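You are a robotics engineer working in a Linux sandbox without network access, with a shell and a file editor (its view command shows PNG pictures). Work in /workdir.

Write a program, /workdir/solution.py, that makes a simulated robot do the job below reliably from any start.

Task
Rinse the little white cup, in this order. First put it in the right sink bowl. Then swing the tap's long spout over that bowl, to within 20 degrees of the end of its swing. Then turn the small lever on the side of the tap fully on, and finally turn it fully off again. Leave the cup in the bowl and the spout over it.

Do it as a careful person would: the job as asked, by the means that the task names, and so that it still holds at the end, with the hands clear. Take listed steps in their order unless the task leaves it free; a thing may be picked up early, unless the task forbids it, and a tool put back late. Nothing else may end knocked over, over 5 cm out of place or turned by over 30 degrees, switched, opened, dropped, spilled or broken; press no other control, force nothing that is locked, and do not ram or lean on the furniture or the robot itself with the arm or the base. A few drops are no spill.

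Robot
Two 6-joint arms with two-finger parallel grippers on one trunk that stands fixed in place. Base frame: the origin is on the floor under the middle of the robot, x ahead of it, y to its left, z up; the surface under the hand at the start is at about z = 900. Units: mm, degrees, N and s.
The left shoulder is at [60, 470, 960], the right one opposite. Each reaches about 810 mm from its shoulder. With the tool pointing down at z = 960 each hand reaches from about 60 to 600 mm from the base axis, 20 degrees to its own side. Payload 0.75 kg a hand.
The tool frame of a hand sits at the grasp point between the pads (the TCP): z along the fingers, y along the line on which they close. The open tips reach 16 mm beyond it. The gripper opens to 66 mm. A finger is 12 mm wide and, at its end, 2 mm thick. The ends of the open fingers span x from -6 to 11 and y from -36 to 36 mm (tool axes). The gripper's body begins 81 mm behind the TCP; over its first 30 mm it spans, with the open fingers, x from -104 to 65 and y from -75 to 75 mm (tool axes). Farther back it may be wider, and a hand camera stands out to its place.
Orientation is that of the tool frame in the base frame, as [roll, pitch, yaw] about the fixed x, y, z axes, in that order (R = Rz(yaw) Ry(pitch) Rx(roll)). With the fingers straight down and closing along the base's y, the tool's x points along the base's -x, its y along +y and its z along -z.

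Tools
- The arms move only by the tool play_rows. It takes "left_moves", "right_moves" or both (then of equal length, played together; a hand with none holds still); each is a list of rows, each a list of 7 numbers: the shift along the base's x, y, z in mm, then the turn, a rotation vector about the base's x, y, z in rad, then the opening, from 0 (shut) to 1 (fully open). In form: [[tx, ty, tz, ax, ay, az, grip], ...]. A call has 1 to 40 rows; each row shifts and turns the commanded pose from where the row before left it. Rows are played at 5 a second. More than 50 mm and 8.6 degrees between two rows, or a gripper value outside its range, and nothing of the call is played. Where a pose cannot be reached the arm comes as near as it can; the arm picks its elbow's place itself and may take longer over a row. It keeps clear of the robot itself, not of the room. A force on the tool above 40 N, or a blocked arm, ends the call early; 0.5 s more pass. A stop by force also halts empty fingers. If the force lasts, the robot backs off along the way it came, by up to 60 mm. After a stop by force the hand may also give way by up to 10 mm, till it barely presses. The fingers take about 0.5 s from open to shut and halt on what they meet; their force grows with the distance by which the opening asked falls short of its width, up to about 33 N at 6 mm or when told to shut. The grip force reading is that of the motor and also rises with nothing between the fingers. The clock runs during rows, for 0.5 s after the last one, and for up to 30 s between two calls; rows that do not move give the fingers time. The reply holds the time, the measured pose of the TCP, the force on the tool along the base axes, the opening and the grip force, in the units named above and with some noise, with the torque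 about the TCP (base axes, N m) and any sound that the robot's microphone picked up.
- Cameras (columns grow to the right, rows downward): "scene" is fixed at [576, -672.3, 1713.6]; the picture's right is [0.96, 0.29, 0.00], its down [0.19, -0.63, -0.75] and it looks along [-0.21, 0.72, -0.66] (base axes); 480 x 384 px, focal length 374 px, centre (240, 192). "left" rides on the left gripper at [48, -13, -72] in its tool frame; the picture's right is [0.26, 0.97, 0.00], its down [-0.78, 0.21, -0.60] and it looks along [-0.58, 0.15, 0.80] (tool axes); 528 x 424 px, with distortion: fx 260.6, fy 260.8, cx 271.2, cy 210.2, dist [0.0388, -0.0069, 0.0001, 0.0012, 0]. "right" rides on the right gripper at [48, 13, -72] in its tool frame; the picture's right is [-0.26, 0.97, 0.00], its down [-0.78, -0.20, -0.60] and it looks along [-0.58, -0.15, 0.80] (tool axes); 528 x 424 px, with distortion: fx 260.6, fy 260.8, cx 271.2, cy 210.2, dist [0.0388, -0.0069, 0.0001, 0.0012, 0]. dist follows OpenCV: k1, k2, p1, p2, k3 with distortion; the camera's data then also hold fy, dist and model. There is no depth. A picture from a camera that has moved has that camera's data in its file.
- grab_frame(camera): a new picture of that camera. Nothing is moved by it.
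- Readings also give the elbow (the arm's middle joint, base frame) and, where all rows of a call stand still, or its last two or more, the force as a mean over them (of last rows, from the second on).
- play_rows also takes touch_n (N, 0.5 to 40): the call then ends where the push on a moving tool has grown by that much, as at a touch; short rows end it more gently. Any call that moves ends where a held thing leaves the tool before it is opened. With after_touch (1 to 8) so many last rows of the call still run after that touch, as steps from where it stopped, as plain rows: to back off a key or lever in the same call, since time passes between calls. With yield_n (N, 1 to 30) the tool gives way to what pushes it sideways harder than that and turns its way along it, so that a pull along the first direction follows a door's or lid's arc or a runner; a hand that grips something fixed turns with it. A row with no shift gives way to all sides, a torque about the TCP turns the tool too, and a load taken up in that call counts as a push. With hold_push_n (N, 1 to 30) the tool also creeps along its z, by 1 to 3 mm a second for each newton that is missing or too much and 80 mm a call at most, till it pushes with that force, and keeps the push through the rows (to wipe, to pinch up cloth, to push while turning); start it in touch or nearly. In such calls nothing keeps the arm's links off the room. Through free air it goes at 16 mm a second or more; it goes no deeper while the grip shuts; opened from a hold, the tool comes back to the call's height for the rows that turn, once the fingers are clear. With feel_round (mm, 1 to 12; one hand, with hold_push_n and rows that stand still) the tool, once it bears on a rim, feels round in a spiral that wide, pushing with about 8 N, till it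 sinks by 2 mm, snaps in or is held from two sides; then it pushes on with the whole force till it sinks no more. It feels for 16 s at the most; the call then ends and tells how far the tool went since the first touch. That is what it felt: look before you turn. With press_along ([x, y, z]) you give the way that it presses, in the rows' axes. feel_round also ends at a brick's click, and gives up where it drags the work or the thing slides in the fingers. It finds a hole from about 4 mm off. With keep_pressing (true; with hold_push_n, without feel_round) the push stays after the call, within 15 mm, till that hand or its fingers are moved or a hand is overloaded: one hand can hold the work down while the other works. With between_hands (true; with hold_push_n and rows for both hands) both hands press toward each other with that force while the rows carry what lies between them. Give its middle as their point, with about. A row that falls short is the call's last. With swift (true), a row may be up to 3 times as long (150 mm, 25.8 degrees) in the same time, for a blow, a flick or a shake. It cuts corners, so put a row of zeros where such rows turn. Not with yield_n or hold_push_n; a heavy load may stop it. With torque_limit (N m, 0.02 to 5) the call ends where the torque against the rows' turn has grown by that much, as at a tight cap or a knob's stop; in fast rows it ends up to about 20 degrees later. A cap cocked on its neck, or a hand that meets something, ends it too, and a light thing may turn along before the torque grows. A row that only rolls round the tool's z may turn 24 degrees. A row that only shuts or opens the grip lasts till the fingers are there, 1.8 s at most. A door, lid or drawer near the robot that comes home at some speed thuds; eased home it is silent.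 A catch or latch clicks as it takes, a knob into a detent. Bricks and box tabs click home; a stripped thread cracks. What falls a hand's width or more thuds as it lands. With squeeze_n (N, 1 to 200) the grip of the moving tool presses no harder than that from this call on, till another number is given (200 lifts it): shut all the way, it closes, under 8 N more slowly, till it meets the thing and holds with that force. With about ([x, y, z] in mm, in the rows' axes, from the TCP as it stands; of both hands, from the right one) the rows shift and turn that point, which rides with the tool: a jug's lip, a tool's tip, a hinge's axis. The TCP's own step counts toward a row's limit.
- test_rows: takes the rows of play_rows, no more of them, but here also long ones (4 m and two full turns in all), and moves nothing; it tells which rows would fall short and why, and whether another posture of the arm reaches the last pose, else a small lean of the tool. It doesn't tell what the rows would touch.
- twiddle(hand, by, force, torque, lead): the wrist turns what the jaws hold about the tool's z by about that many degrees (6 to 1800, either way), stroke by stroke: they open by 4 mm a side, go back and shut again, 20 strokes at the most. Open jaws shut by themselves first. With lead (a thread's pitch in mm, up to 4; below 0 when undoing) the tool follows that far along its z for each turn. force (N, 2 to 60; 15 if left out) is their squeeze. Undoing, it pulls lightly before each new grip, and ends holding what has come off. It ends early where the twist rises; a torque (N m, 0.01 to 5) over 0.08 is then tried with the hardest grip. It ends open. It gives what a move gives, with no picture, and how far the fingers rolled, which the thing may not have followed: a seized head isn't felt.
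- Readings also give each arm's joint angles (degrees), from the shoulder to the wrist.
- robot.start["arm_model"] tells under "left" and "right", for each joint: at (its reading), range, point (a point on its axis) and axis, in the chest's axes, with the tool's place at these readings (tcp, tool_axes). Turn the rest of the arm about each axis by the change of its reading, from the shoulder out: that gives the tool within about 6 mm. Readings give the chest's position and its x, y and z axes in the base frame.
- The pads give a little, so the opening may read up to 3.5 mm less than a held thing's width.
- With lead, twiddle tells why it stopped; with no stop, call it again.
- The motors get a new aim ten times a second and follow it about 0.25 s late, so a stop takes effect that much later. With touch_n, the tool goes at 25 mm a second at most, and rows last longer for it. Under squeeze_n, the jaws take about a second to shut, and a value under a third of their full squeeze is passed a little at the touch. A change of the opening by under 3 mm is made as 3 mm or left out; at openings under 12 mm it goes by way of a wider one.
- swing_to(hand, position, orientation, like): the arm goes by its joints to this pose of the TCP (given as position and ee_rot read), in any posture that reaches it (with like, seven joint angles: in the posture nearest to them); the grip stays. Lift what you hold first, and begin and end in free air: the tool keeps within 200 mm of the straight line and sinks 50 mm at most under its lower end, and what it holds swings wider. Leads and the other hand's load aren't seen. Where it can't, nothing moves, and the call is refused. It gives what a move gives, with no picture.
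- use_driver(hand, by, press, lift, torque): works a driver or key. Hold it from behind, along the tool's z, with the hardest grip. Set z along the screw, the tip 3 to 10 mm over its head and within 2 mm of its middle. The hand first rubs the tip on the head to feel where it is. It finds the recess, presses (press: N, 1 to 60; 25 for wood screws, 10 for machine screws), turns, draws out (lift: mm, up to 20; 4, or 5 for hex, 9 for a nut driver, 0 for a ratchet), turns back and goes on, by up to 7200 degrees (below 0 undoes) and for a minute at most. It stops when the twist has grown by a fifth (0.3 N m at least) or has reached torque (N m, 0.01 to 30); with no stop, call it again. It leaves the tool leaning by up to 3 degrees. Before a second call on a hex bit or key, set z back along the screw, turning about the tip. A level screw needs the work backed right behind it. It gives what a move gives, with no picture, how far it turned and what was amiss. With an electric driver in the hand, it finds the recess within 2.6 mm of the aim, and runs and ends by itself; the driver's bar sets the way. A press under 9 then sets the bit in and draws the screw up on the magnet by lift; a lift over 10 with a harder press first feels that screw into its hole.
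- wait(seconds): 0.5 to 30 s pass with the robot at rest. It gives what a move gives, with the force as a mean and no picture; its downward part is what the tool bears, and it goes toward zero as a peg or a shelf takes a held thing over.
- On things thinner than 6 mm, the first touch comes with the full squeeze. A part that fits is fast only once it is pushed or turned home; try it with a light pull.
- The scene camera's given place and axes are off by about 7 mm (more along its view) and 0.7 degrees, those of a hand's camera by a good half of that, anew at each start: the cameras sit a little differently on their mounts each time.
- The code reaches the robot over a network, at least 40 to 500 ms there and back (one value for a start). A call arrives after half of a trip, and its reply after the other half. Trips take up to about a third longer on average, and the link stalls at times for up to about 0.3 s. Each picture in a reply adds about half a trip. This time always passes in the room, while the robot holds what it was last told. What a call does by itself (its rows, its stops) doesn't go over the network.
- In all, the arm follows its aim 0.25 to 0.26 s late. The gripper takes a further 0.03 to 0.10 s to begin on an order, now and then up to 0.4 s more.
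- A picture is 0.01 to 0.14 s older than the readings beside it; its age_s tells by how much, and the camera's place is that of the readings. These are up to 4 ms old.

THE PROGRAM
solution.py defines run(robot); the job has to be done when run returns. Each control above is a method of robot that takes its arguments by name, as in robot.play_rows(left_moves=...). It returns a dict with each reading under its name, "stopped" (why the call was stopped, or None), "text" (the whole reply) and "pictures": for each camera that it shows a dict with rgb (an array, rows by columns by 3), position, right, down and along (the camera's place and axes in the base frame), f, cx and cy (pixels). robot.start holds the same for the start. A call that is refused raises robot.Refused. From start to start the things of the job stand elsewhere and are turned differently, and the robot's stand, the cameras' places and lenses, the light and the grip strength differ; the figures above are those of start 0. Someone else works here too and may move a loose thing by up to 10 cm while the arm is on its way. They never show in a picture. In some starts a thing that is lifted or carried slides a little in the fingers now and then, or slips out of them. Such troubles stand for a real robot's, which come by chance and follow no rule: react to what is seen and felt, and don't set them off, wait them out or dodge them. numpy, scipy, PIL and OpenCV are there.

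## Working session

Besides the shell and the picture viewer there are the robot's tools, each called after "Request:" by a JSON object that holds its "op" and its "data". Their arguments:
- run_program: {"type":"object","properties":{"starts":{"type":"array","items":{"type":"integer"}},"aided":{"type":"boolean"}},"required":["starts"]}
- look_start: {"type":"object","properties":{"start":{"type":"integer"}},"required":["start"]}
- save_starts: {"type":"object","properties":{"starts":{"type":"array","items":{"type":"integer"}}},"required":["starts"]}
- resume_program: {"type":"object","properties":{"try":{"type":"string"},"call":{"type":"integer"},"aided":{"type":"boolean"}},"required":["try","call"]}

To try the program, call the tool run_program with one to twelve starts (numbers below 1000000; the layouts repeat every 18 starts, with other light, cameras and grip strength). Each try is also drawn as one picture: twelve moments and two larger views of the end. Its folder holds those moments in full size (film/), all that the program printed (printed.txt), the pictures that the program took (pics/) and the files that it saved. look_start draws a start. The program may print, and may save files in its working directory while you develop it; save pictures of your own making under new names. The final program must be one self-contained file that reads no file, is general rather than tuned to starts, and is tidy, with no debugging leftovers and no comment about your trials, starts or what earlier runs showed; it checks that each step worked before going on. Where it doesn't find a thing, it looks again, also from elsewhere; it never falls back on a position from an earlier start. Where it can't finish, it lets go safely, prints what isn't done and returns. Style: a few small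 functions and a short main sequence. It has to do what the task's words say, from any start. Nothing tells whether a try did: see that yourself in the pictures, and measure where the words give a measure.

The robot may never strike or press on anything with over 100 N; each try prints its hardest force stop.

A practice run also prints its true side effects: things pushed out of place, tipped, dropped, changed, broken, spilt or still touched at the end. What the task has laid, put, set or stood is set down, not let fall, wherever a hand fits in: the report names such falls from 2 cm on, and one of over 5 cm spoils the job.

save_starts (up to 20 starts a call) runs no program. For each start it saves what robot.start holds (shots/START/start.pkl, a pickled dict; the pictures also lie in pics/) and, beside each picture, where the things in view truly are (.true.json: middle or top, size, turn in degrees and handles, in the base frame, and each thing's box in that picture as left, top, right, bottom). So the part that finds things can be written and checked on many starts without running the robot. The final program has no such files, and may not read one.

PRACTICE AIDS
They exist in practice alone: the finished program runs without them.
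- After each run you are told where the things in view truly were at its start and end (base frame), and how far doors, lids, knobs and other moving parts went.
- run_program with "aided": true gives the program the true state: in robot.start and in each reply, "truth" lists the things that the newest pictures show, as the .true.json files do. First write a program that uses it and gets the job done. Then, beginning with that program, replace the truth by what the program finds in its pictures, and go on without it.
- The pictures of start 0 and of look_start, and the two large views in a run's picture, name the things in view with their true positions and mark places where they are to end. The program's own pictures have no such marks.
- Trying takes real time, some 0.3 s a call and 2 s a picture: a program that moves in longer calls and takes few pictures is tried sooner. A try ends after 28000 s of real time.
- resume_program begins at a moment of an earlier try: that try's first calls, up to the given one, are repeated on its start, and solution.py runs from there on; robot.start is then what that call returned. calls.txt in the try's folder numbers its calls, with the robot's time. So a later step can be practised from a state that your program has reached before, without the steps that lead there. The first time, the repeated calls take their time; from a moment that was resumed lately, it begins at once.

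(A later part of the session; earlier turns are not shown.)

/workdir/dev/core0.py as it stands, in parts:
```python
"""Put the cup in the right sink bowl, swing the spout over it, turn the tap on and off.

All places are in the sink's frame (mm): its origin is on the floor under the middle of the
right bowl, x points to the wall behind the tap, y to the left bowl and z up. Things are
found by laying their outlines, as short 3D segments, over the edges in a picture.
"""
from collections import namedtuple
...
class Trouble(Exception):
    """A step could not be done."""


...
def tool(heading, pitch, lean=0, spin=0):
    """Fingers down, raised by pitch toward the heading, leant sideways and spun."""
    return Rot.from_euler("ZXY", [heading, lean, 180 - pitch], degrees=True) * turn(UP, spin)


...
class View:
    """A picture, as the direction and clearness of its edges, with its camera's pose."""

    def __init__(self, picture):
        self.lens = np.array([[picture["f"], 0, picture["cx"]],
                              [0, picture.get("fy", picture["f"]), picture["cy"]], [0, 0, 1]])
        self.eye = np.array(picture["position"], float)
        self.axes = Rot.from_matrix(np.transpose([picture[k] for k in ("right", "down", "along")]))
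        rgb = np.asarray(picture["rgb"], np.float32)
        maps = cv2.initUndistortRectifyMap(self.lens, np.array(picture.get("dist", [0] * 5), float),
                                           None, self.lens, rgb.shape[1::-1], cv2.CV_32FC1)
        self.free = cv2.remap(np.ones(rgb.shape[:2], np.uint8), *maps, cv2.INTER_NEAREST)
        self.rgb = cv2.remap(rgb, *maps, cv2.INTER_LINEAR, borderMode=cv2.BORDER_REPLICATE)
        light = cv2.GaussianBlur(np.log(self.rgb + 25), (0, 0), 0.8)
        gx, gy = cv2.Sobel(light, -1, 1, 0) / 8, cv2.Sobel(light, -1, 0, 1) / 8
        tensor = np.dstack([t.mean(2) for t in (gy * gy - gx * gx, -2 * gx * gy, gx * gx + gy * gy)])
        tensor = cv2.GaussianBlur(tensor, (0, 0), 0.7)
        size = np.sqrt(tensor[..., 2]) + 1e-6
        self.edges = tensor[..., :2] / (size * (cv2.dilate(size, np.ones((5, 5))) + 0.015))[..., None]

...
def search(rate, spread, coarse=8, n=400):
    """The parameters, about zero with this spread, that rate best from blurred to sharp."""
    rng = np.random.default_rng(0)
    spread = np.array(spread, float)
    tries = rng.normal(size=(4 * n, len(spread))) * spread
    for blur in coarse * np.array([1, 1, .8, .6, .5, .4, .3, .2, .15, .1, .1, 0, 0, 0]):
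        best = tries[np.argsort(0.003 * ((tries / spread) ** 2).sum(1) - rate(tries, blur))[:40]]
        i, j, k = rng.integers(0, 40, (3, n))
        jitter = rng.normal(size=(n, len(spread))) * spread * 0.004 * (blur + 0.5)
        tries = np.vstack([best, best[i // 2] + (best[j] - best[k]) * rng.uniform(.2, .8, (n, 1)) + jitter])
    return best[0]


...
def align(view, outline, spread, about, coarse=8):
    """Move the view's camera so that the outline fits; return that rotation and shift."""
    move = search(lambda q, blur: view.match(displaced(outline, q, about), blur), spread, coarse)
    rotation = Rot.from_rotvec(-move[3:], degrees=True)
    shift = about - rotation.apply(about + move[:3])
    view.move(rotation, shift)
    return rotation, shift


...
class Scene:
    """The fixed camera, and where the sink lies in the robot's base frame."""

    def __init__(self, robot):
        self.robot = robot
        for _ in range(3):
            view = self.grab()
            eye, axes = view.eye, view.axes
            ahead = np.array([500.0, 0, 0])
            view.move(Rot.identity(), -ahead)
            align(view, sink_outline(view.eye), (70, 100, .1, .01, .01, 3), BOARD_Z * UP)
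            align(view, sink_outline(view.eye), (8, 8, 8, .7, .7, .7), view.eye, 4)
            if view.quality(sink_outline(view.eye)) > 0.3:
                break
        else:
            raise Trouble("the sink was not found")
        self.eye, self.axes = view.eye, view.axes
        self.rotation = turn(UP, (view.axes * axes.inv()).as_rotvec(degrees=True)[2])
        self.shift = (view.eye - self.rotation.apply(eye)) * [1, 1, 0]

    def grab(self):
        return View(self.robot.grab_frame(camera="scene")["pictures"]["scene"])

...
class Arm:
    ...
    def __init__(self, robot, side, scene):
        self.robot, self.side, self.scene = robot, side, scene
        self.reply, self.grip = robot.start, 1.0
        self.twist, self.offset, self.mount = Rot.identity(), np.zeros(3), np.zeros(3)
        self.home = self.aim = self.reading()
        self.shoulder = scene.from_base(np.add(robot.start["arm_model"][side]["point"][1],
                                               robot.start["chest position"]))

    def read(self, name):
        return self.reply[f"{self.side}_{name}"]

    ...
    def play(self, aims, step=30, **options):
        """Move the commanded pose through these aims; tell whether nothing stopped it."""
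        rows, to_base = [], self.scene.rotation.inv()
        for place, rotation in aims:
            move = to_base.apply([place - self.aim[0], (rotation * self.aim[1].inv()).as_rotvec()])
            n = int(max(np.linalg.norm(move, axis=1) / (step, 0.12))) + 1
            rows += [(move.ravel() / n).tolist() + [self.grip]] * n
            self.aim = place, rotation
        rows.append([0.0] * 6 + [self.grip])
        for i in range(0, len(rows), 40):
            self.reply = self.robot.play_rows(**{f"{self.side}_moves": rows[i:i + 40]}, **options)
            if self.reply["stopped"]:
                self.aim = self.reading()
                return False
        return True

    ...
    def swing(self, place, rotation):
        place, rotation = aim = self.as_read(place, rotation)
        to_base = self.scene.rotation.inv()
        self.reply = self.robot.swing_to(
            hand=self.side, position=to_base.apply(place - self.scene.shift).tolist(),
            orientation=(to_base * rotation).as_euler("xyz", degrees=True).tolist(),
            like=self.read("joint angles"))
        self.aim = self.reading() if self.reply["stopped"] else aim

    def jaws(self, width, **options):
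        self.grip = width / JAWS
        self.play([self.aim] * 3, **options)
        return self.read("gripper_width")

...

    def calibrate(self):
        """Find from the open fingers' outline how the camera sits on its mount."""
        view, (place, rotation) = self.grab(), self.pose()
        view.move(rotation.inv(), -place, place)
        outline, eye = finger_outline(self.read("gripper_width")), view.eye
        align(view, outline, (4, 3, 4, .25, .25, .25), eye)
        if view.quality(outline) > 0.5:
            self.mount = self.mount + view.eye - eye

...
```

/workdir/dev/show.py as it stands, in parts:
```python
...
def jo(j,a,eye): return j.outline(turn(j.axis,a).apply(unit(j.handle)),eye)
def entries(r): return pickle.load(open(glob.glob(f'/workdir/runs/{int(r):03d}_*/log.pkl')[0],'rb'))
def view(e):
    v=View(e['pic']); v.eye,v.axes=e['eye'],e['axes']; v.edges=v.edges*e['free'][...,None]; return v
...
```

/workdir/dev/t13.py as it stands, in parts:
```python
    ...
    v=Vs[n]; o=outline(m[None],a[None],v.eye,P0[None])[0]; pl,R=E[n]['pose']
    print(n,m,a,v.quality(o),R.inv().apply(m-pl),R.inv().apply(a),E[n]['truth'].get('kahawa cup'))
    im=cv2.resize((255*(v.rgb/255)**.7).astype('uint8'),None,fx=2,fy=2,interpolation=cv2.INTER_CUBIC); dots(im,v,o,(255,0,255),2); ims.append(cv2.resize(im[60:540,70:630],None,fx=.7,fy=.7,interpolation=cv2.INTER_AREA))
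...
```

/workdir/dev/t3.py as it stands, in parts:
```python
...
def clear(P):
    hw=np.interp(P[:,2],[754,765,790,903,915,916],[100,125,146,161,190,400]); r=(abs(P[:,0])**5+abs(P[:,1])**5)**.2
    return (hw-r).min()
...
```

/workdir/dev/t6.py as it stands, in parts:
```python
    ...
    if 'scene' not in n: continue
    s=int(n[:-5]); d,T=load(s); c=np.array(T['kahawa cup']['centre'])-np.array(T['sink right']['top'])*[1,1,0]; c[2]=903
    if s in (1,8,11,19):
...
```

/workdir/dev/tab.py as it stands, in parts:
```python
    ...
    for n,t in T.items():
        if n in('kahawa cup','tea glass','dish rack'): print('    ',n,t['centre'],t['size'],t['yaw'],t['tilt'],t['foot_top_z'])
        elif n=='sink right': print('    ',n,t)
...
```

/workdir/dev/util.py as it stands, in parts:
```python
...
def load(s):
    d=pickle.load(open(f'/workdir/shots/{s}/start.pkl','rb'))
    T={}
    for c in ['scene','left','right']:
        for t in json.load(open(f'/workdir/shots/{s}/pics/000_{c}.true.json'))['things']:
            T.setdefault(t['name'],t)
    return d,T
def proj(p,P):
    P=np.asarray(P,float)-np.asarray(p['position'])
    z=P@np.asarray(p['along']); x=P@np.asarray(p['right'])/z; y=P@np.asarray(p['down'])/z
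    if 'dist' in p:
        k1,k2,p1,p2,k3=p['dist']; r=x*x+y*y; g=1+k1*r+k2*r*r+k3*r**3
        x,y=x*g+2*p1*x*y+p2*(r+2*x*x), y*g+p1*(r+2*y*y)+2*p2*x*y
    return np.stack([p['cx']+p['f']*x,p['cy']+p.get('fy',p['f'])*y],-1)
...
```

View /workdir/dev/a.png

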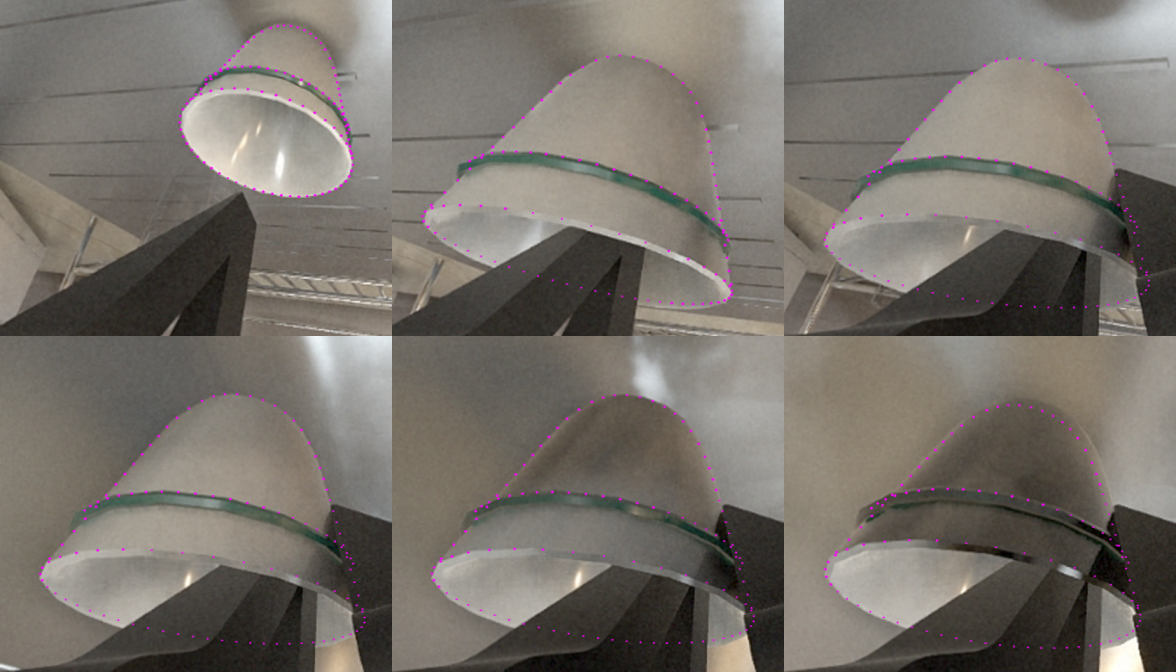

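```bash
cd /workdir/dev; cat > core.py <<'E'
"""Put the cup in the right sink bowl, swing the spout over it, turn the tap on and off.

All places are in the sink's frame (mm): its origin is on the floor under the middle of the
right bowl, x points to the wall behind the tap, y to the left bowl and z up. Things are
found by laying their outlines, as short 3D segments, over the edges in a picture.
"""
from collections import namedtuple

import cv2
import numpy as np
from numpy.linalg import norm
from scipy.spatial.transform import Rotation as Rot

Pose = namedtuple("Pose", "place rotation")
Cup = namedtuple("Cup", "mouth axis")
Part = namedtuple("Part", "name outline grasp swing opening slack")

UP = np.array([0.0, 0.0, 1.0])
BOARD_Z, FLOOR_Z, BOWL_HALF = 903.0, 754.0, 161.5
TAP, HUB = np.array([205.0, 175.0, 0.0]), np.array([205.0, 125.0, 958.0])
CUP_RADIUS, CUP_HEIGHT = 31.8, 49.0
JAWS, WRIST, LINK, STRETCH = 66.0, 200.0, 303.0, 586.0
SAG, FRICTION = np.array([0, 0.75, 0.9]), np.array([0.12, 1.0, 0.45])


class Trouble(Exception):
    """A step could not be done."""


# ---------------------------------------------------------------- poses

def unit(v):
    return v / (norm(v, axis=-1, keepdims=True) + 1e-9)


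def turn(axis, degrees):
    return Rot.from_rotvec(np.multiply.outer(degrees, axis), degrees=True)


def tool(place, heading, pitch, lean=0, spin=0):
    """Fingers down, raised by pitch toward the heading, leant sideways and spun."""
    rotation = Rot.from_euler("ZXY", [heading, lean, 180 - pitch], degrees=True)
    return Pose(np.array(place, float), rotation * turn(UP, spin))


def backed(pose, distance):
    return Pose(pose.place - distance * pose.rotation.apply(UP), pose.rotation)


def raised(pose, height):
    return Pose(pose.place + height * UP, pose.rotation)


def motion(start, end):
    return np.array([end.place - start.place, (end.rotation * start.rotation.inv()).as_rotvec()])


def between(start, end, step):
    shift, twist = motion(start, end)
    n = int(max(norm(shift) / step, norm(twist) / 0.13)) + 1
    return [Pose(start.place + t * shift, Rot.from_rotvec(t * twist) * start.rotation)
            for t in np.arange(1, n + 1) / n]


# ---------------------------------------------------------------- shapes

def chain(points):
    return np.stack([points[..., :-1, :], points[..., 1:, :]], -2)


def line(a, b, n):
    return chain(np.linspace(a, b, n + 1))


def ring(middle, radius, n, power=2):
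    t = np.linspace(0, 2 * np.pi, n + 1)
    way = np.stack([np.cos(t), np.sin(t), 0 * t], 1)
    return chain(middle + radius * way / norm(way, power, axis=1)[:, None])


def rod(a, b, radius, eye, n):
    side = unit(np.cross(b - a, eye - a)) * radius
    return np.vstack([line(a + side, b + side, n), line(a - side, b - side, n)])


def sink_outline(eye):
    """The steel plate, its grooves, the counter's edge, both bowls and the tap's fixed body."""
    plate = [[80, -516, 902], [-200, -516, 902], [-200, 560, 902], [240, 560, 902], [240, -150, 902]]
    parts = [line(a, b, n) for a, b, n in zip(plate, plate[1:], (20, 60, 20, 50))]
    parts += [line([x, -488, BOARD_Z], [x, -207, BOARD_Z], 8) for x in range(-140, 61, 40)]
    parts += [line([-245, -600, 900], [-245, 600, 900], 50)]
    for y in (0, 370):
        parts += [ring([0, y, BOARD_Z], BOWL_HALF, 110, 5), ring([0, y, FLOOR_Z + 1], 29.7, 16)]
    parts += [rod(TAP + 905 * UP, TAP + 986 * UP, 22.3, eye, 14), ring(TAP + 987.5 * UP, 22.3, 20),
              rod(TAP + 1000 * UP, TAP + 1150 * UP, 10, eye, 20),
              rod(HUB + [0, 25, 0], HUB - [0, 7, 0], 15, eye, 6)]
    return np.vstack(parts)


def on_spout(angle, radius, height):
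    return TAP + turn(UP, angle).apply([-radius, 0, height])


def spout_outline(angle, eye):
    return np.vstack([rod(on_spout(angle, 30, 1181), on_spout(angle, 175, 1174.5), 10, eye, 24),
                      rod(on_spout(angle, 200, 1160), on_spout(angle, 200, 1146), 10, eye, 3)])


def spout_grasp(angle):
    return tool(on_spout(angle, 150, 1176), min(-55, angle - 45), 88, spin=-90)


def on_lever(angle, radius):
    return HUB + turn([0, -1, 0], angle).apply(radius * UP)


def lever_outline(angle, eye):
    foot, tip = on_lever(angle, 18), on_lever(angle, 89)
    side = unit(np.cross(tip - foot, eye - tip))
    half = 3 * abs(side[1]) + 5.4 * np.hypot(side[0], side[2])
    return np.vstack([rod(foot, tip, half, eye, 16), line(tip - half * side, tip + half * side, 3)])


def lever_grasp(angle):
    return tool(on_lever(angle, 70), -8, 82 - angle / 4, spin=180)


SPOUT = Part("spout", spout_outline, spout_grasp, swing=(-50, 50), opening=JAWS, slack=7)
LEVER = Part("lever", lever_outline, lever_grasp, swing=(0, 50), opening=42, slack=2.6)


def cup_outline(mouths, axes, eye):
    """Rim, band, sides and foot of cups with these middles of the mouth and axes."""
    height = ((eye - mouths) * axes).sum(1, keepdims=True)
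    out = eye - mouths - height * axes
    frame = np.stack([unit(out), np.cross(axes, unit(out)), axes], 1)
    depths = np.linspace(0, 47, 15)
    radii = CUP_RADIUS - 0.32 * depths - 2 * (depths / 47) ** 10
    cones = radii - np.gradient(radii, depths) * (height + depths)
    sides = np.arccos(np.clip(cones / norm(out, axis=1, keepdims=True), -1, 1))
    rim = np.where(height > 0, np.pi, sides[:, :1])

    def curve(angle, radius, depth):
        local = np.broadcast_arrays(radius * np.cos(angle), radius * np.sin(angle), -depth)
        return chain(mouths[:, None] + np.stack(local, -1) @ frame)

    return np.concatenate([curve(rim * np.linspace(-1, 1, 49), CUP_RADIUS, 0),
                           curve(sides[:, :1] * np.linspace(-1, 1, 21), 29.1, 11.2),
                           curve(sides[:, -1:] * np.linspace(-1, 1, 9), radii[-1], 47),
                           curve(sides, radii, depths), curve(-sides, radii, depths)], 1)


def finger_outline(width):
    parts = []
    for sign, x in ((-1, 2), (1, -1)):
        corners = np.array([[14, 17, -20], [6.5, 2.5, 16], [6.5, 0, 16], [-3.3, 0, 16], [-20.5, 4.3, -35]])
        a, b, c, d, e = (corners + [x, width / 2, 0]) * [1, sign, 1]
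        parts += [line(a, b, 14), line(c, d, 6), line(d, e, 14)]
    return np.vstack(parts)


def finger_hulls(width):
    corners = np.array([[x * half, y, z] for half, thick, z in ((10, 4, 18), (28, 26, -38), (34, 34, -70))
                        for x in (-1, 1) for y in (-1, thick)])
    return [(corners + [2, width / 2, 0]) * [1, sign, 1] for sign in (-1, 1)]


HAND = np.array([[x, y, z] for x in (-25, 30) for y in (-75, 75) for z in (-81, -111)]
                + [[x, y, z] for x in (-104, 65) for y in (-22, 26) for z in (-78, -115)]
                + [[25, y, z] for y in (-35, 35) for z in (-160, -200, -230)], float)


# ---------------------------------------------------------------- seeing

class View:
    """A picture, as the direction and clearness of its edges, with its camera's pose."""

    def __init__(self, picture):
        self.lens = np.array([[picture["f"], 0, picture["cx"]],
                              [0, picture.get("fy", picture["f"]), picture["cy"]], [0, 0, 1]])
        self.eye = np.array(picture["position"], float)
        self.axes = Rot.from_matrix(np.transpose([picture[k] for k in ("right", "down", "along")]))
        rgb = np.asarray(picture["rgb"], np.float32)
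        maps = cv2.initUndistortRectifyMap(self.lens, np.array(picture.get("dist", [0] * 5), float),
                                           None, self.lens, rgb.shape[1::-1], cv2.CV_32FC1)
        inside = cv2.remap(np.ones(rgb.shape[:2], np.float32), *maps, cv2.INTER_NEAREST)
        self.rgb = cv2.remap(rgb, *maps, cv2.INTER_LINEAR, borderMode=cv2.BORDER_REPLICATE)
        light = cv2.GaussianBlur(np.log(self.rgb + 25), (0, 0), 0.8)
        gx, gy = cv2.Sobel(light, -1, 1, 0) / 8, cv2.Sobel(light, -1, 0, 1) / 8
        tensor = np.dstack([t.mean(2) for t in (gy * gy - gx * gx, -2 * gx * gy, gx * gx + gy * gy)])
        tensor = cv2.GaussianBlur(tensor, (0, 0), 0.7)
        size = np.sqrt(tensor[..., 2]) + 1e-6
        edges = tensor[..., :2] / (size * (cv2.dilate(size, np.ones((5, 5))) + 0.015))[..., None]
        self.edges = np.dstack([edges, inside]) * inside[..., None]

    def move(self, rotation, shift, about=0):
        self.eye = rotation.apply(self.eye - about) + about + shift
        self.axes = rotation * self.axes

    def pixels(self, points):
        seen = (points - self.eye).reshape(-1, 3) @ (self.axes.as_matrix() @ self.lens.T)
        seen = seen.astype(np.float32).reshape(points.shape)
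        return np.clip(seen[..., :2] / np.maximum(seen[..., 2:], 1e-3), -9000, 9000)

    def hide(self, corners):
        cv2.fillConvexPoly(self.edges, cv2.convexHull(self.pixels(corners).astype(np.int32)), (0, 0, 0))

    def lengths(self, outlines, blur=0):
        """How many pixels of each outline lie along edges, and how many are in view."""
        ends = self.pixels(outlines)
        a, b = ends[..., 0, :], ends[..., 1, :]
        edges = cv2.GaussianBlur(self.edges, (0, 0), blur) if blur else self.edges
        found = cv2.remap(edges, (a + b) / 2, None, cv2.INTER_LINEAR)
        x, y = b[..., 0] - a[..., 0], b[..., 1] - a[..., 1]
        square = x * x + y * y + 1e-9
        along = (found[..., 0] * (x * x - y * y) + found[..., 1] * 2 * x * y) / square
        weight = np.minimum(np.sqrt(square), 10)
        return (along * weight).sum(1) * np.hypot(1, blur / 1.5), (found[..., 2] * weight).sum(1)

    def evidence(self, outlines, blur=0):
        matched, seen = self.lengths(outlines, blur)
        return matched - 0.15 * seen

    def quality(self, outline):
        """The share of an outline that lies along edges: 0 by chance, about 0.6 where it fits."""
        matched, seen = self.lengths(outline[None])
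        return matched[0] / (seen[0] + 20)


def search(rate, spread, coarse):
    """The parameters, about zero with this spread, that rate best from blurred to sharp."""
    rng, winners = np.random.default_rng(0), []
    for first_blur in (coarse, 0.7 * coarse, 0.5 * coarse):
        tries = rng.normal(size=(1500, len(spread)))
        for blur in [*np.geomspace(first_blur, 0.6, 20), 0, 0, 0, 0]:
            costs = 2 * (tries ** 2).sum(1) - rate(tries * spread, blur)
            best = tries[np.argsort(costs)[:36]]
            i, j, k = rng.integers(0, 36, (3, 160))
            steps = (best[j] - best[k]) * rng.uniform(0.3, 1.2, (160, 1))
            tries = np.vstack([best, best[i // 2] + rng.normal(steps, 0.004 * (blur + 0.5))])
        winners.append((costs.min(), best[0] * spread))
    return min(winners, key=lambda winner: winner[0])[1]


def align(view, outline, spread, about, coarse=8):
    """Move the view's camera so that the outline fits; return that rotation and shift."""
    def rate(moves, blur):
        turns = Rot.from_rotvec(-moves[:, 3:], degrees=True).as_matrix()
        points = (outline - about).reshape(-1, 3) @ turns + (about + moves[:, None, :3])
        return view.evidence(points.reshape(len(moves), *outline.shape), blur)

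    move = search(rate, spread, coarse)
    rotation = Rot.from_rotvec(-move[3:], degrees=True)
    shift = about - rotation.apply(about + move[:3])
    view.move(rotation, shift)
    return rotation, shift


def fit_cup(view, guess, shift, tilt):
    """The cup near the guess, or None if it does not show there."""
    def cups(moves):
        return guess.mouth + moves[:, :3], Rot.from_rotvec(moves[:, 3:], degrees=True).apply(guess.axis)

    best = search(lambda moves, blur: view.evidence(cup_outline(*cups(moves), view.eye), blur),
                  [*shift, tilt, tilt, tilt], 6)
    mouths, axes = cups(best[None])
    return Cup(mouths[0], axes[0]) if view.quality(cup_outline(mouths, axes, view.eye)[0]) > 0.4 else None


def scan_for_cup(view, level, xs, ys):
    """The cup that stands on this stretch of a level surface, or None."""
    x, y = np.mgrid[xs[0]:xs[1]:4, ys[0]:ys[1]:4].reshape(2, -1)
    mouths = np.stack([x, y, np.full(len(x), level + CUP_HEIGHT)], 1)
    rates = view.evidence(cup_outline(mouths, np.tile(UP, (len(x), 1)), view.eye), 1.5)
    return fit_cup(view, Cup(mouths[rates.argmax()], UP), (3, 3, 1.5), 1)


def part_angle(part, watchers):
    """The angle at which a part of the tap shows best to these cameras together."""
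    angles = np.arange(part.swing[0] - 6, part.swing[1] + 6.1, 0.5)
    for _ in range(3):
        views = [watcher.look() for watcher in watchers]
        rates = sum(view.evidence(np.array([part.outline(a, view.eye) for a in angles]), 0.7) for view in views)
        angle = angles[rates.argmax()]
        if max(view.quality(part.outline(angle, view.eye)) for view in views) > 0.25:
            return float(np.clip(angle, *part.swing))
    raise Trouble(f"the {part.name} was not seen")


class Scene:
    """The fixed camera, and where the sink lies in the robot's base frame."""

    def __init__(self, robot):
        self.robot = robot
        for guess in ([500, 0, 0], [500, 150, 0], [500, -150, 0], [600, 50, 0], [400, 50, 0]):
            view = self.grab()
            eye, axes = view.eye, view.axes
            view.eye = eye - guess
            align(view, sink_outline(view.eye), (60, 80, 0.1, 0.01, 0.01, 2), BOARD_Z * UP, 5)
            align(view, sink_outline(view.eye), (9, 9, 9, 0.7, 0.7, 0.7), view.eye, 4)
            if view.quality(sink_outline(view.eye)) > 0.4:
                break
        else:
            raise Trouble("the sink was not found")
        self.eye, self.axes = view.eye, view.axes
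        self.rotation = turn(UP, (view.axes * axes.inv()).as_rotvec(degrees=True)[2])
        self.shift = (view.eye - self.rotation.apply(eye)) * [1, 1, 0]

    def grab(self):
        return View(self.robot.grab_frame(camera="scene")["pictures"]["scene"])

    def look(self):
        view = self.grab()
        view.eye, view.axes = self.eye, self.axes
        return view

    def from_base(self, point):
        return self.rotation.apply(point) + self.shift


# ---------------------------------------------------------------- moving

class Arm:
    """One arm. Its goal is the pose that it should read, its aim the pose that is commanded,
    and its error what the hand's camera has shown the readings to be off by."""

    def __init__(self, robot, side, scene):
        self.robot, self.side, self.scene = robot, side, scene
        self.reply, self.opening = robot.start, JAWS
        self.error, self.mount = Pose(np.zeros(3), Rot.identity()), np.zeros(3)
        self.home = self.goal = self.aim = self.reading()
        self.shoulder = scene.from_base(np.add(robot.start["arm_model"][side]["point"][1],
                                               robot.start["chest position"]))
        self.drag = np.zeros(3)

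    def read(self, name):
        return self.reply[f"{self.side}_{name}"]

    def reading(self):
        rotation = Rot.from_euler("xyz", self.read("ee_rot"), degrees=True)
        return Pose(self.scene.from_base(self.read("position")), self.scene.rotation * rotation)

    def pose(self):
        place, rotation = self.reading()
        return Pose(place + self.error.place, self.error.rotation * rotation)

    def as_read(self, pose):
        return Pose(pose.place - self.error.place, self.error.rotation.inv() * pose.rotation)

    def wrist(self, goal):
        return backed(goal, WRIST).place - self.shoulder

    def posture(self, goal):
        """The angles of waist, shoulder and elbow, their axes and a point on each."""
        wrist = self.wrist(goal)
        bend, across = np.arccos(min(norm(wrist) / (2 * LINK), 1)), unit(np.cross(wrist, UP))
        elbow = self.shoulder + Rot.from_rotvec(bend * across).apply(LINK * unit(wrist))
        angles = np.degrees([np.arctan2(wrist[1], wrist[0]), np.arcsin(unit(wrist)[2]) + bend, -2 * bend])
        return angles, np.array([UP, across, across]), np.array([self.shoulder, self.shoulder, elbow])

    def lead(self, goal):
        """Take on a goal, kept within reach; return the aim that makes up for sag and friction."""
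        wrist = self.wrist(goal)
        goal = Pose(goal.place - max(norm(wrist) - STRETCH, 0) * unit(wrist * [1, 1, 0]), goal.rotation)
        angles, axes, points = self.posture(goal)
        change = angles - self.posture(self.goal)[0]
        self.goal, self.drag = goal, np.clip(self.drag + change / 0.05, -1, 1)
        turns = np.radians(SAG + FRICTION * self.drag)[:, None] * axes
        return Pose(goal.place + np.cross(turns, goal.place - points).sum(0),
                    Rot.from_rotvec(turns.sum(0)) * goal.rotation)

    def play(self, aims, **options):
        rows = [self.scene.rotation.inv().apply(motion(a, b)).ravel().tolist() + [self.opening / JAWS]
                for a, b in zip([self.aim] + aims, aims + aims[-1:])]
        self.aim = aims[-1]
        for i in range(0, len(rows), 40):
            self.take(self.robot.play_rows(**{f"{self.side}_moves": rows[i:i + 40]}, **options))

    def take(self, reply):
        self.reply = reply
        if reply["stopped"] or "out of reach" in reply["text"]:
            self.goal = self.aim = self.reading()
            raise Trouble(f"the {self.side} hand was stopped on its way")

    def go(self, *poses, step=30):
        aims = [self.aim]
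        for pose in poses:
            for goal in between(self.goal, self.as_read(pose), step):
                aims += between(aims[-1], self.lead(goal), 48)
        self.play(aims[1:])

    def reach(self, pose, step=30):
        """Go to a pose and take out what the soft joints leave over."""
        trim = np.zeros(3)
        for _ in range(3):
            self.go(Pose(pose.place + trim, pose.rotation), step=step)
            miss = pose.place - self.pose().place
            if not 3 < norm(miss) < 18:
                break
            trim += 0.8 * miss
        if norm(miss) > 10:
            raise Trouble(f"the {self.side} hand did not get to its place")

    def swing(self, pose):
        self.aim, to_base = self.lead(self.as_read(pose)), self.scene.rotation.inv()
        self.take(self.robot.swing_to(
            hand=self.side, position=to_base.apply(self.aim.place - self.scene.shift).tolist(),
            orientation=(to_base * self.aim.rotation).as_euler("xyz", degrees=True).tolist(),
            like=self.read("joint angles")))

    def jaws(self, opening, **options):
        self.opening = opening
        self.play([self.aim] * 2, **options)
        return self.read("gripper_width")

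    def grab(self):
        view = View(self.robot.grab_frame(camera=self.side)["pictures"][self.side])
        view.move(self.scene.rotation, self.scene.shift)
        view.move(self.error.rotation, self.error.place + self.pose().rotation.apply(self.mount),
                  self.reading().place)
        return view

    def look(self):
        view, (place, rotation) = self.grab(), self.pose()
        for hull in finger_hulls(self.read("gripper_width")):
            view.hide(place + rotation.apply(hull))
        return view

    def calibrate(self):
        """Find from the open fingers' outline how the camera sits on its mount."""
        view, (place, rotation) = self.grab(), self.pose()
        view.move(rotation.inv(), -place, place)
        outline, eye = finger_outline(self.read("gripper_width")), view.eye
        align(view, outline, (4, 3, 4, 0.25, 0.25, 0.25), eye)
        if view.quality(outline) > 0.45:
            self.mount = self.mount + view.eye - eye

    def locate(self, part=None, angle=None):
        """Find from the sink, and from a part of the tap, where the hand truly is; return the view."""
        view, place = self.look(), self.pose().place
        outline = sink_outline(view.eye)
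        if part:
            outline = np.vstack([outline, part.outline(angle, view.eye)])
        outline = outline[unit(outline[:, 0] - view.eye) @ view.axes.apply(UP) > 0.5]
        rotation, shift = align(view, outline, (8, 8, 8, 3, 3, 3), view.eye, 10)
        if view.quality(outline) < 0.3:
            raise Trouble(f"the {self.side} hand's camera did not find the sink")
        self.error = Pose(self.error.place + rotation.apply(place) + shift - place, rotation * self.error.rotation)
        return view


# ---------------------------------------------------------------- the cup

BOARD = BOARD_Z, (-230, 110), (-540, -175)
BOWL = FLOOR_Z, (-120, 121), (-120, 121)
OVER_BOARD = [tool([-200, -320, 1110], 20, 18), tool([-130, -290, 1150], 30, 0)]
OVER_BOWL = [tool([-70, -100, 1110], 55, 0), tool([-90, -60, 1080], 30, 0)]
FACING_TAP = tool([-20, -110, 1070], 65, 60)


def find_cup(arm, lookouts, surface):
    for lookout in lookouts:
        arm.opening = JAWS
        arm.go(lookout)
        cup = scan_for_cup(arm.locate(), *surface)
        if cup:
            return cup
    return None


def pinch(mouth, pitch):
    """The pose that takes an upright cup by the wall on its left."""
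    return tool(mouth + [0, CUP_RADIUS - 4, -10], 0, pitch, lean=-11)


def bowl_clearance(points):
    half = np.interp(points[..., 2] - FLOOR_Z, [0, 11, 36, 149], [100, 125, 146, BOWL_HALF])
    return np.maximum(half - norm(points[..., :2], 5, axis=-1), points[..., 2] - BOARD_Z)


def plan_set_down(arm, hold):
    """The roomiest pose within reach that stands the cup in the bowl, off the drain, with its worth.
    The hold is the hand's pose from the upright cup's mouth."""
    x, y = np.mgrid[-60:61:4, -60:61:4].reshape(2, -1)
    mouths = np.stack([x, y, np.full(len(x), FLOOR_Z + CUP_HEIGHT)], 1)
    plans = []
    for swivel in turn(UP, np.arange(0, 121, 5)):
        poses = Pose(mouths + swivel.apply(hold.place), swivel * hold.rotation)
        spare = STRETCH - norm(arm.wrist(arm.as_read(poses)), axis=1)
        room = bowl_clearance(poses.place[:, None] + poses.rotation.apply(HAND)).min(1)
        worth = np.minimum(room, 14 + 2 * spare) - 0.15 * abs(np.hypot(x, y) - 50)
        plans.append((worth.max(), Pose(poses.place[worth.argmax()], poses.rotation)))
    return max(plans, key=lambda plan: plan[0])


def survey_bowl(arm):
    """Try the way to the bowl with an empty hand; return the best pitch and the hand's error there."""
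    def worth(pitch):
        return plan_set_down(arm, pinch(np.zeros(3), pitch))[0] - 0.4 * pitch

    pitches = range(25, 51, 5)
    arm.go(raised(plan_set_down(arm, pinch(np.zeros(3), max(pitches, key=worth)))[1], 200))
    arm.locate()
    return max(pitches, key=worth), arm.error


def holding(arm):
    return 2 < arm.read("gripper_width") < 15


def pick_up(arm, cup, pitch):
    """Close in on the cup, looking at each stage, and pinch it; return the cup as it is held."""
    arm.opening = 40
    for distance, step in ((110, 30), (50, 20), (0, 10)):
        arm.reach(backed(pinch(cup.mouth, pitch), distance), step)
        cup = fit_cup(arm.look(), Cup(cup.mouth, UP), [3 + distance / 15] * 3, 1.5)
        if not cup:
            raise Trouble("the cup was no longer where it had been seen")
    arm.jaws(0)
    cup = holding(arm) and fit_cup(arm.look(), cup, (3, 3, 2), 3)
    if not cup:
        raise Trouble("the fingers did not get the cup")
    return cup


def carry(arm, cup, *poses, step=30):
    """Move with the cup in the hand; return where it is then seen."""
    before = arm.pose()
    held = before.rotation.inv().apply([cup.mouth - before.place, cup.axis])
    arm.go(*poses, step=step)
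    place, rotation = arm.pose()
    guess = Cup(place + rotation.apply(held[0]), rotation.apply(held[1]))
    cup = holding(arm) and fit_cup(arm.look(), guess, (2, 2, 3), 4)
    if not holding(arm):
        raise Trouble("the cup slipped out of the fingers")
    return cup or guess


def move_cup(arm, cup, pitch, bowl_error):
    cup = pick_up(arm, cup, pitch)
    cup = carry(arm, cup, raised(arm.pose(), 35), step=15)
    hold = Pose(arm.pose().place - cup.mouth, arm.pose().rotation)
    arm.error = bowl_error
    cup = Cup(arm.pose().place - hold.place, cup.axis)
    low = plan_set_down(arm, hold)[1]
    cup = carry(arm, cup, raised(low, BOARD_Z - FLOOR_Z + 35), raised(low, 25), step=22)
    gap = cup.mouth[2] - CUP_HEIGHT - FLOOR_Z
    arm.reach(raised(arm.pose(), -gap), step=8)


def let_go(arm):
    """Open the fingers, draw them out of the cup and lift the hand clear."""
    arm.jaws(max(arm.opening, 30))
    out = backed(arm.pose(), 40)
    arm.go(out, raised(out, max(BOARD_Z + 130 - out.place[2], 0)), step=20)


def put_cup_in_bowl(arm):
    arm.go(OVER_BOARD[1])
    arm.calibrate()
    arm.locate()
    board_error = arm.error
    pitch, bowl_error = survey_bowl(arm)
    for _ in range(5):
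        arm.error = board_error
        cup = find_cup(arm, OVER_BOARD, BOARD)
        try:
            if cup:
                move_cup(arm, cup, pitch, bowl_error)
        except Trouble as trouble:
            print(f"Looking again: {trouble}.")
        let_go(arm)
        if find_cup(arm, OVER_BOWL, BOWL):
            return
    raise Trouble("the cup is not in the bowl")


# ---------------------------------------------------------------- the tap

def stroke(arm, part, start, end):
    """Take a part of the tap at one angle and lead it to another."""
    arm.opening = JAWS
    arm.swing(backed(part.grasp(start), 170))
    arm.locate(part, start)
    arm.go(backed(part.grasp(start), 80))
    arm.locate(part, start)
    arm.opening = part.opening
    arm.reach(backed(part.grasp(start), 50), 15)
    arm.reach(part.grasp(start), 12)
    arm.look()
    if arm.jaws(0, squeeze_n=12) < 3:
        raise Trouble(f"the fingers missed the {part.name}")
    arm.go(*map(part.grasp, np.linspace(start, end, int(abs(end - start) / 4) + 3)))


def work(arm, watchers, part, target):
    """Turn a part of the tap to an end of its swing, a little harder each time, till it is seen there."""
    angle = part_angle(part, watchers)
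    for overshoot in (5, 9, 13, 13):
        beyond = overshoot / norm(part.grasp(1).place - part.grasp(0).place)
        try:
            stroke(arm, part, angle, target + np.sign(target - np.mean(part.swing)) * beyond)
        except Trouble as trouble:
            print(f"Looking again: {trouble}.")
        arm.jaws(part.opening)
        arm.go(backed(arm.pose(), 150), step=20)
        arm.jaws(JAWS)
        angle = part_angle(part, watchers)
        if abs(angle - target) < part.slack:
            return
    raise Trouble(f"the {part.name} stands at {angle:.0f} degrees, not at {target}")


def run(robot):
    scene = Scene(robot)
    right, left = Arm(robot, "right", scene), Arm(robot, "left", scene)
    put_cup_in_bowl(right)
    right.go(FACING_TAP)
    right.locate()
    left.calibrate()
    left.locate()
    work(left, (scene, right), SPOUT, 50)
    work(left, (scene, right), LEVER, 50)
    work(left, (scene, right), LEVER, 0)
    left.swing(left.home)
    right.go(OVER_BOARD[1])
E
cat > wrap.py <<'E'


# ======== development wrapper ========
import pickle as _pk, time as _tm, traceback as _tb
np.set_printoptions(suppress=True, precision=1, linewidth=200)
_LOG=[]; _ST={}
def _f(x):
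    if isinstance(x,Rot): return 'R'+str(x.as_rotvec(degrees=True).round(1))
    if isinstance(x,(tuple,list)): return '('+' '.join(_f(y) for y in x)+')'
    if isinstance(x,np.ndarray): return np.array2string(x,precision=2) if abs(x).max()<=1 else str(np.round(x).astype(int))
    if isinstance(x,(float,np.floating)): return f'{x:.2f}'
    return str(x)[:60]
class _Robot:
    def __init__(s,r): s.r=r; s.start=r.start; s.Refused=r.Refused; s.n=0
    def __getattr__(s,name):
        def call(**kw):
            s.n+=1
            r=getattr(s.r,name)(**kw)
            tr=''
            for t in r.get('truth') or []:
                if t['name']=='sink right': _ST['o']=np.array(t['top'])*[1,1,0]
            for t in r.get('truth') or []:
                v={'kahawa cup':lambda:f"cup{_f(np.array(t['centre'])-_ST.get('o',0))}t{t['tilt']}",'sink swivel spout':lambda:f"sp{t['now']}",'sink tap lever':lambda:f"lv{t['now']}",'tea glass':lambda:f"gl{_f(np.array(t['centre'])-_ST.get('o',0))}"}.get(t['name'])
                if v and _ST.get(t['name'])!=v(): _ST[t['name']]=v(); tr+=' T:'+v()
            if name=='grab_frame':
                _ST['pic']=r['pictures'][kw['camera']]; _ST['n']=s.n
                if tr: print(f'   #{s.n} pic',kw['camera'],tr)
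            else: _ST['tr']=_ST.get('tr','')+tr; _ST['n']=s.n
            return r
        return call
def _wrap(owner,name,after):
    f=owner[name] if isinstance(owner,dict) else getattr(owner,name)
    def g(*a,**k):
        t=_tm.process_time(); r=None; _ST['qs']=[]
        try: r=f(*a,**k); return r
        finally:
            _ST['dt']=_tm.process_time()-t
            try: after(r,*a,**k)
            except Exception as e: print('wrap',name,repr(e))
    if isinstance(owner,dict): owner[name]=g
    else: setattr(owner,name,g)
def _moved(r,s,*a,**k):
    p,R=s.reading(); snd=[l for l in s.reply['text'].split('\n') if 'sound' in l or 'heard' in l or 'short' in l]
    print(f"   #{_ST['n']} {s.side[0]} t{s.reply['time']:.0f} {_f(s.pose()[0])} e{np.round(p-s.goal[0]).astype(int)} s{norm(s.wrist(s.reading())):.0f} F{norm(s.read('contact_force')):.0f} w{s.read('gripper_width'):.0f} J{np.round(s.read('joint angles')).astype(int)[4:]}",s.reply['stopped'] or '',*snd,_ST.pop('tr',''))
def _viewed(v,s,*a,**k):
    v.n=_ST['n']; _ST['arm']=s; _LOG.append(dict(n=v.n,cam=getattr(s,'side','scene'),pic=_ST['pic'],view=v,eye0=v.eye,axes0=v.axes,reply={k:x for k,x in getattr(s,'reply',{}).items() if k not in('pictures','text')},pose=tuple(s.pose()) if hasattr(s,'pose') else None,fits=[],truth={k:x for k,x in _ST.items() if k.startswith(('kah','sink','tea'))}))
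def _note(v,x):
    for e in _LOG:
        if e['view'] is v: e['fits'].append(x)
def _cup(r,v,g,*a):
    p,R=_ST['arm'].pose()
    print(f'cup #{v.n}',_f(r) if r else 'NONE near '+_f(g.mouth),'q',_f(_ST['q']),'held '+_f(R.inv().apply(r[0]-p))+_f(R.inv().apply(r[1])) if r and norm(r[0]-p)<50 else ''); _note(v,('cup',*(r or g),bool(r)))
def _ang(r,j,ws):
    print('ANGLE',j.name,_ST['n'],r,_f(_ST['qs'])); [e['fits'].append((j.name,r)) for e in _LOG[-len(ws):]]
_wrap(Arm,'take',_moved); _wrap(Arm,'grab',_viewed); _wrap(Scene,'grab',_viewed)
_q=View.quality
def _quality(s,o): q=_q(s,o); _ST['q']=q; _ST['qs'].append(q); return q
View.quality=_quality
_wrap(Scene,'__init__',lambda r,s,*a:(print('sink',-s.rotation.inv().apply(s.shift),_f(s.rotation),'q',_f(_ST['q']),'dt',_f(_ST['dt'])),_LOG[-1]['fits'].append(('sink',))))
_wrap(Arm,'calibrate',lambda r,s,*a:(print('mount',s.side,s.mount,'q',_f(_ST['q'])),_LOG[-1]['fits'].append(('mount',))))
_wrap(Arm,'locate',lambda r,s,*a,**k:(print(f"locate #{_ST['n']}",_f(s.error),'q',_f(_ST['q']),'' if r else 'FAILED'),_LOG[-1]['fits'].extend([('sink',)]+([(a[0].name,a[1])] if a else []))))
_wrap(globals(),'fit_cup',_cup)
_wrap(globals(),'part_angle',_ang)
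_wrap(globals(),'survey_bowl',lambda r,*a:print('pitch',r[0]))
_run=run
def run(robot):
    try: _run(_Robot(robot))
    except Exception: print(_tb.format_exc())
    for e in _LOG:
        v=e.pop('view'); e['eye'],e['axes'],e['free']=v.eye,v.axes,v.edges[...,2].astype('uint8')
    _pk.dump(_LOG,open('log.pkl','wb'))
    print('\n'.join([' '*60]*45))
E
sed -i 's/^def jo.*/def jo(j,a,eye): return j.outline(a,eye)/' show.py
python - <<'E'
s=open('/workdir/dev/show.py').read()
s=s.replace("def entries(r): return pickle.load(open(glob.glob(f'/workdir/runs/{int(r):03d}_*/log.pkl')[0],'rb'))","def entries(r):\n    r,_,s=str(r).partition('s'); return pickle.load(open(glob.glob(f'/workdir/runs/{int(r):03d}_start{s or \"*\"}/log.pkl')[0],'rb'))")
open('/workdir/dev/show.py','w').write(s)
E
cat > t7.py <<'E'
from util import *; from core import *; import time
class Fake:
    def __init__(s,d): s.start=d; s.n=0
    def grab_frame(s,camera): s.n+=1; return s.start
np.set_printoptions(suppress=True,precision=1)
for s in range(20):
    d,T=load(s); r=Fake(d); t=time.time(); sc=Scene(r); n=r.n; o=np.array(T['sink right']['top'])*[1,1,0]; t1=time.time()
    v=sc.look()
    L=Arm(r,'left',sc); L.calibrate(); lv=L.locate()
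    def ang(p):
        try: return part_angle(p,[sc])
        except Trouble: return None
    print(s,n,sc.from_base(o),'q %.2f'%v.quality(sink_outline(v.eye)),ang(SPOUT),ang(LEVER),L.mount,L.error.place,L.error.rotation.as_rotvec(degrees=True),'%.2f'%lv.quality(sink_outline(lv.eye)),'%.1f'%(t1-t))
    if s in(0,1,13):
        R=Arm(r,'right',sc)
        for p in range(25,56,10): w,l=plan_set_down(R,pinch(np.zeros(3),p)); print('   ',p,round(w),l.place,l.rotation.as_euler('ZXY',degrees=True)[0].round(),norm(R.wrist(l)).round(),bowl_clearance(l.place+l.rotation.apply(HAND)).min().round())
E
python t7.py
```

```text
0 1 [-1.7  6.3  0. ] q 0.46 -8.0 None [ 0.5  2.1 -4. ] [ 0.4 -1.6  0.9] [ 2.6  1.1 -2.4] 0.68 1.5
    25 41 [  2.7 -26.1 793. ] 50.0 573.0 41.0
    35 46 [ 17.2  -0.1 793. ] 55.0 569.0 47.0
    45 38 [ 17.9  37.5 793. ] 70.0 574.0 39.0
    55 33 [ 18.8  63.7 793. ] 65.0 575.0 35.0
1 1 [-6.6 10.8  0. ] q 0.53 -9.5 0.5 [-2.3  1.   5.5] [  1.4 -13.3  -2. ] [-3.  -0.7 -0.8] 0.67 1.7
    25 23 [-14.8 -40.1 793. ] 55.0 580.0 24.0
    35 30 [  2.7 -22.1 793. ] 50.0 577.0 30.0
    45 25 [ 22.7  -6.1 793. ] 50.0 577.0 25.0
    55 16 [-18.9  55.2 793. ] 75.0 583.0 16.0
2 1 [ 2.7 -2.1  0. ] q 0.61 -10.5 0.5 [-0.8 -0.3  5.2] [-9.6 -5.6  8.4] [-2.5 -0.9  4. ] 0.69 1.7
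3 1 [7.5 5.8 0. ] q 0.56 -11.0 0.5 [-4.4  1.7  9.4] [-9.4 -6.2 16.1] [-2.3 -1.9 -0.1] 0.71 1.6
4 1 [-7.8 15.7  0. ] q 0.54 -11.0 0.0 [0.9 1.7 3.1] [  9.7 -14.1  -1. ] [-1.   1.9 -0.8] 0.69 1.6
5 1 [9.8 6.7 0. ] q 0.54 -9.5 0.5 [ 1.2 -0.3  2.8] [-10.1  -6.6   2.5] [-3.3 -2.4 -2. ] 0.68 1.6
6 1 [-7.3  7.8  0. ] q 0.46 -42.0 0.5 [-1.8 -0.9  4.4] [ 1.1 -9.9  3. ] [-2.6  0.4  1.9] 0.64 1.6
7 1 [-0.  -0.2  0. ] q 0.50 -10.5 0.5 [3.1 0.5 4.3] [-7.   0.9  2.7] [-1.1 -0.2  1.7] 0.66 1.7
8 1 [-18.  12.   0.] q 0.53 -9.5 0.0 [-2.2 -3.3  6.4] [ 13.6 -11.5   7. ] [1.5 0.3 2.3] 0.69 1.7
9 1 [-10.1  -2.5   0. ] q 0.43 -34.0 1.0 [-8.6 -2.  -0.5] [ 2.9  1.7 -2.6] [0.8 0.  1.4] 0.70 1.6
10 1 [12.  -8.9  0. ] q 0.56 -10.0 0.0 [ 5.6  0.1 -0.8] [-12.    7.7   2.5] [-0.6 -0.7 -0.7] 0.68 1.6
11 1 [ 1.7 15.2  0. ] q 0.49 -10.5 0.5 [-3.9  7.5  0.8] [ -9.2 -16.1  -2.2] [-0.5  0.4 -0.3] 0.68 1.6
12 1 [20. 15.  0.] q 0.56 -10.5 0.5 [-3.6  2.2  2.4] [-12.1 -10.7   5.6] [-2.5  1.5  3.3] 0.71 1.6
13 1 [-3.1 -2.4  0. ] q 0.54 -10.0 1.5 [-6.9 -2.   5.8] [-1.9 -0.1  1.1] [-0.   0.6  4.7] 0.69 1.7
    25 -2 [-51.7 -49.6 793. ] 85.0 593.0 -1.0
    35 6 [-24.1 -38.1 793. ] 60.0 590.0 7.0
    45 7 [  1.2 -28.1 793. ] 55.0 589.0 10.0
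    55 -5 [ 17.2  -8.1 793. ] 55.0 595.0 -4.0
14 1 [10.3 -2.   0. ] q 0.49 -11.0 0.0 [0.9 0.1 0.7] [-16.5   1.5   5.7] [1.1 1.8 3.7] 0.66 1.7
15 1 [1.4 0.2 0. ] q 0.50 -10.0 None [1.7 1.6 1.2] [0.4 0.1 0.9] [ 0.9 -1.6 -3.1] 0.65 1.7
16 1 [-3.8 13.   0. ] q 0.58 -10.5 0.5 [-0.5  3.9  1.3] [ -3.9 -14.6  17.9] [ 0.1  1.4 -1.6] 0.70 1.7
17 1 [17.4 -0.1  0. ] q 0.53 -9.0 None [-5.7 -0.5  2.4] [-24.4   0.2   3.6] [-1.  -0.5  5.1] 0.65 1.6
18 1 [-5.1 -0.4  0. ] q 0.57 -10.5 0.0 [2.2 2.3 0.7] [3.1 4.1 6.3] [ 2.3  1.1 -2.8] 0.68 1.7
19 1 [-16.7  -0.8   0. ] q 0.55 -11.0 0.0 [ 0.7 -2.6  3.2] [ 7.4 -1.  12.7] [-2.4 -0.9 -1. ] 0.67 1.6
```

```bash
cd /workdir/dev; sed -i 's/if view.quality(sink_outline(view.eye)) > 0.4:/if view.quality(sink_outline(view.eye)) > 0.33:/' core.py; cat > t14.py <<'E'
from core import *
np.set_printoptions(suppress=True,precision=0)
S=np.array([-480,-575,960.])
x,y=np.mgrid[-75:76:3,-75:76:3].reshape(2,-1); M=np.stack([x,y,0*x+803.],1)
for lim in(60,75):
 for side,lean in((1,11),(1,16),(1,21),(1,5)):
  o=[]
  for p in (30,35,40,45,50):
    h=tool([0,side*28,-10],0,p,-side*lean); best=(-99,)
    for a in range(0,121,5):
        sw=turn(UP,a); P=M+sw.apply(h.place); R=sw*h.rotation
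        ok=(norm(P-R.apply(200*UP)-S,axis=1)<=586)&(abs(M[:,:2]).max(1)<=lim)
        c=bowl_clearance(P[:,None]+R.apply(HAND)); room=np.where(ok,c.min(1),-99); i=room.argmax()
        if room[i]>best[0]: best=(room[i],a,M[i,:2],HAND[c[i].argmin()])
    o.append(f'{p}: {best[0]:.0f} h{best[1]} {best[2]} {best[3]}')
  print(lim,side,lean,' | '.join(o))
E
python t14.py; cat core.py wrap.py > ../solution.py
```

```text
60 1 11 30: 2 h80 [-18. -45.] [  65.  -22. -115.] | 35: 6 h60 [ -3. -51.] [  30.   75. -111.] | 40: 12 h70 [  0. -30.] [  65.  -22. -115.] | 45: 9 h55 [ 24. -45.] [  25.   35. -200.] | 50: 4 h65 [ 6. -9.] [  25.  -35. -200.]
60 1 16 30: 4 h75 [ -6. -48.] [  65.  -22. -115.] | 35: 8 h75 [ -3. -36.] [  30.   75. -111.] | 40: 12 h65 [  9. -36.] [  25.   35. -200.] | 45: 9 h55 [ 30. -48.] [  65.  -22. -115.] | 50: 4 h45 [ 36. -54.] [  25.   35. -230.]
60 1 21 30: 8 h85 [ -3. -36.] [  65.   26. -115.] | 35: 12 h80 [  3. -30.] [  65.  -22. -115.] | 40: 6 h65 [ 24. -45.] [  25.   35. -200.] | 45: 7 h60 [ 36. -45.] [  65.  -22. -115.] | 50: -2 h45 [ 33. -54.] [  25.   35. -230.]
60 1 5 30: 2 h60 [-18. -60.] [  65.  -22. -115.] | 35: 7 h55 [ -6. -54.] [  65.  -22. -115.] | 40: 11 h55 [  0. -42.] [  30.   75. -111.] | 45: 10 h45 [  6. -42.] [  25.   35. -200.] | 50: 5 h60 [ 0. -9.] [  25.   35. -200.]
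75 1 11 30: 3 h60 [ -9. -63.] [  65.  -22. -115.] | 35: 6 h60 [ -3. -51.] [  30.   75. -111.] | 40: 12 h70 [  0. -30.] [  65.  -22. -115.] | 45: 9 h55 [ 24. -45.] [  25.   35. -200.] | 50: 4 h65 [ 6. -9.] [  25.  -35. -200.]
75 1 16 30: 4 h75 [ -6. -48.] [  65.  -22. -115.] | 35: 8 h75 [ -3. -36.] [  30.   75. -111.] | 40: 12 h65 [  9. -36.] [  25.   35. -200.] | 45: 9 h55 [ 30. -48.] [  65.  -22. -115.] | 50: 4 h45 [ 36. -54.] [  25.   35. -230.]
75 1 21 30: 8 h85 [ -3. -36.] [  65.   26. -115.] | 35: 12 h80 [  3. -30.] [  65.  -22. -115.] | 40: 6 h65 [ 24. -45.] [  25.   35. -200.] | 45: 7 h60 [ 36. -45.] [  65.  -22. -115.] | 50: -2 h45 [ 33. -54.] [  25.   35. -230.]
75 1 5 30: 2 h60 [-18. -60.] [  65.  -22. -115.] | 35: 7 h55 [ -6. -54.] [  65.  -22. -115.] | 40: 11 h55 [  0. -42.] [  30.   75. -111.] | 45: 10 h45 [  6. -42.] [  25.   35. -200.] | 50: 5 h60 [ 0. -9.] [  25.   35. -200.]
```

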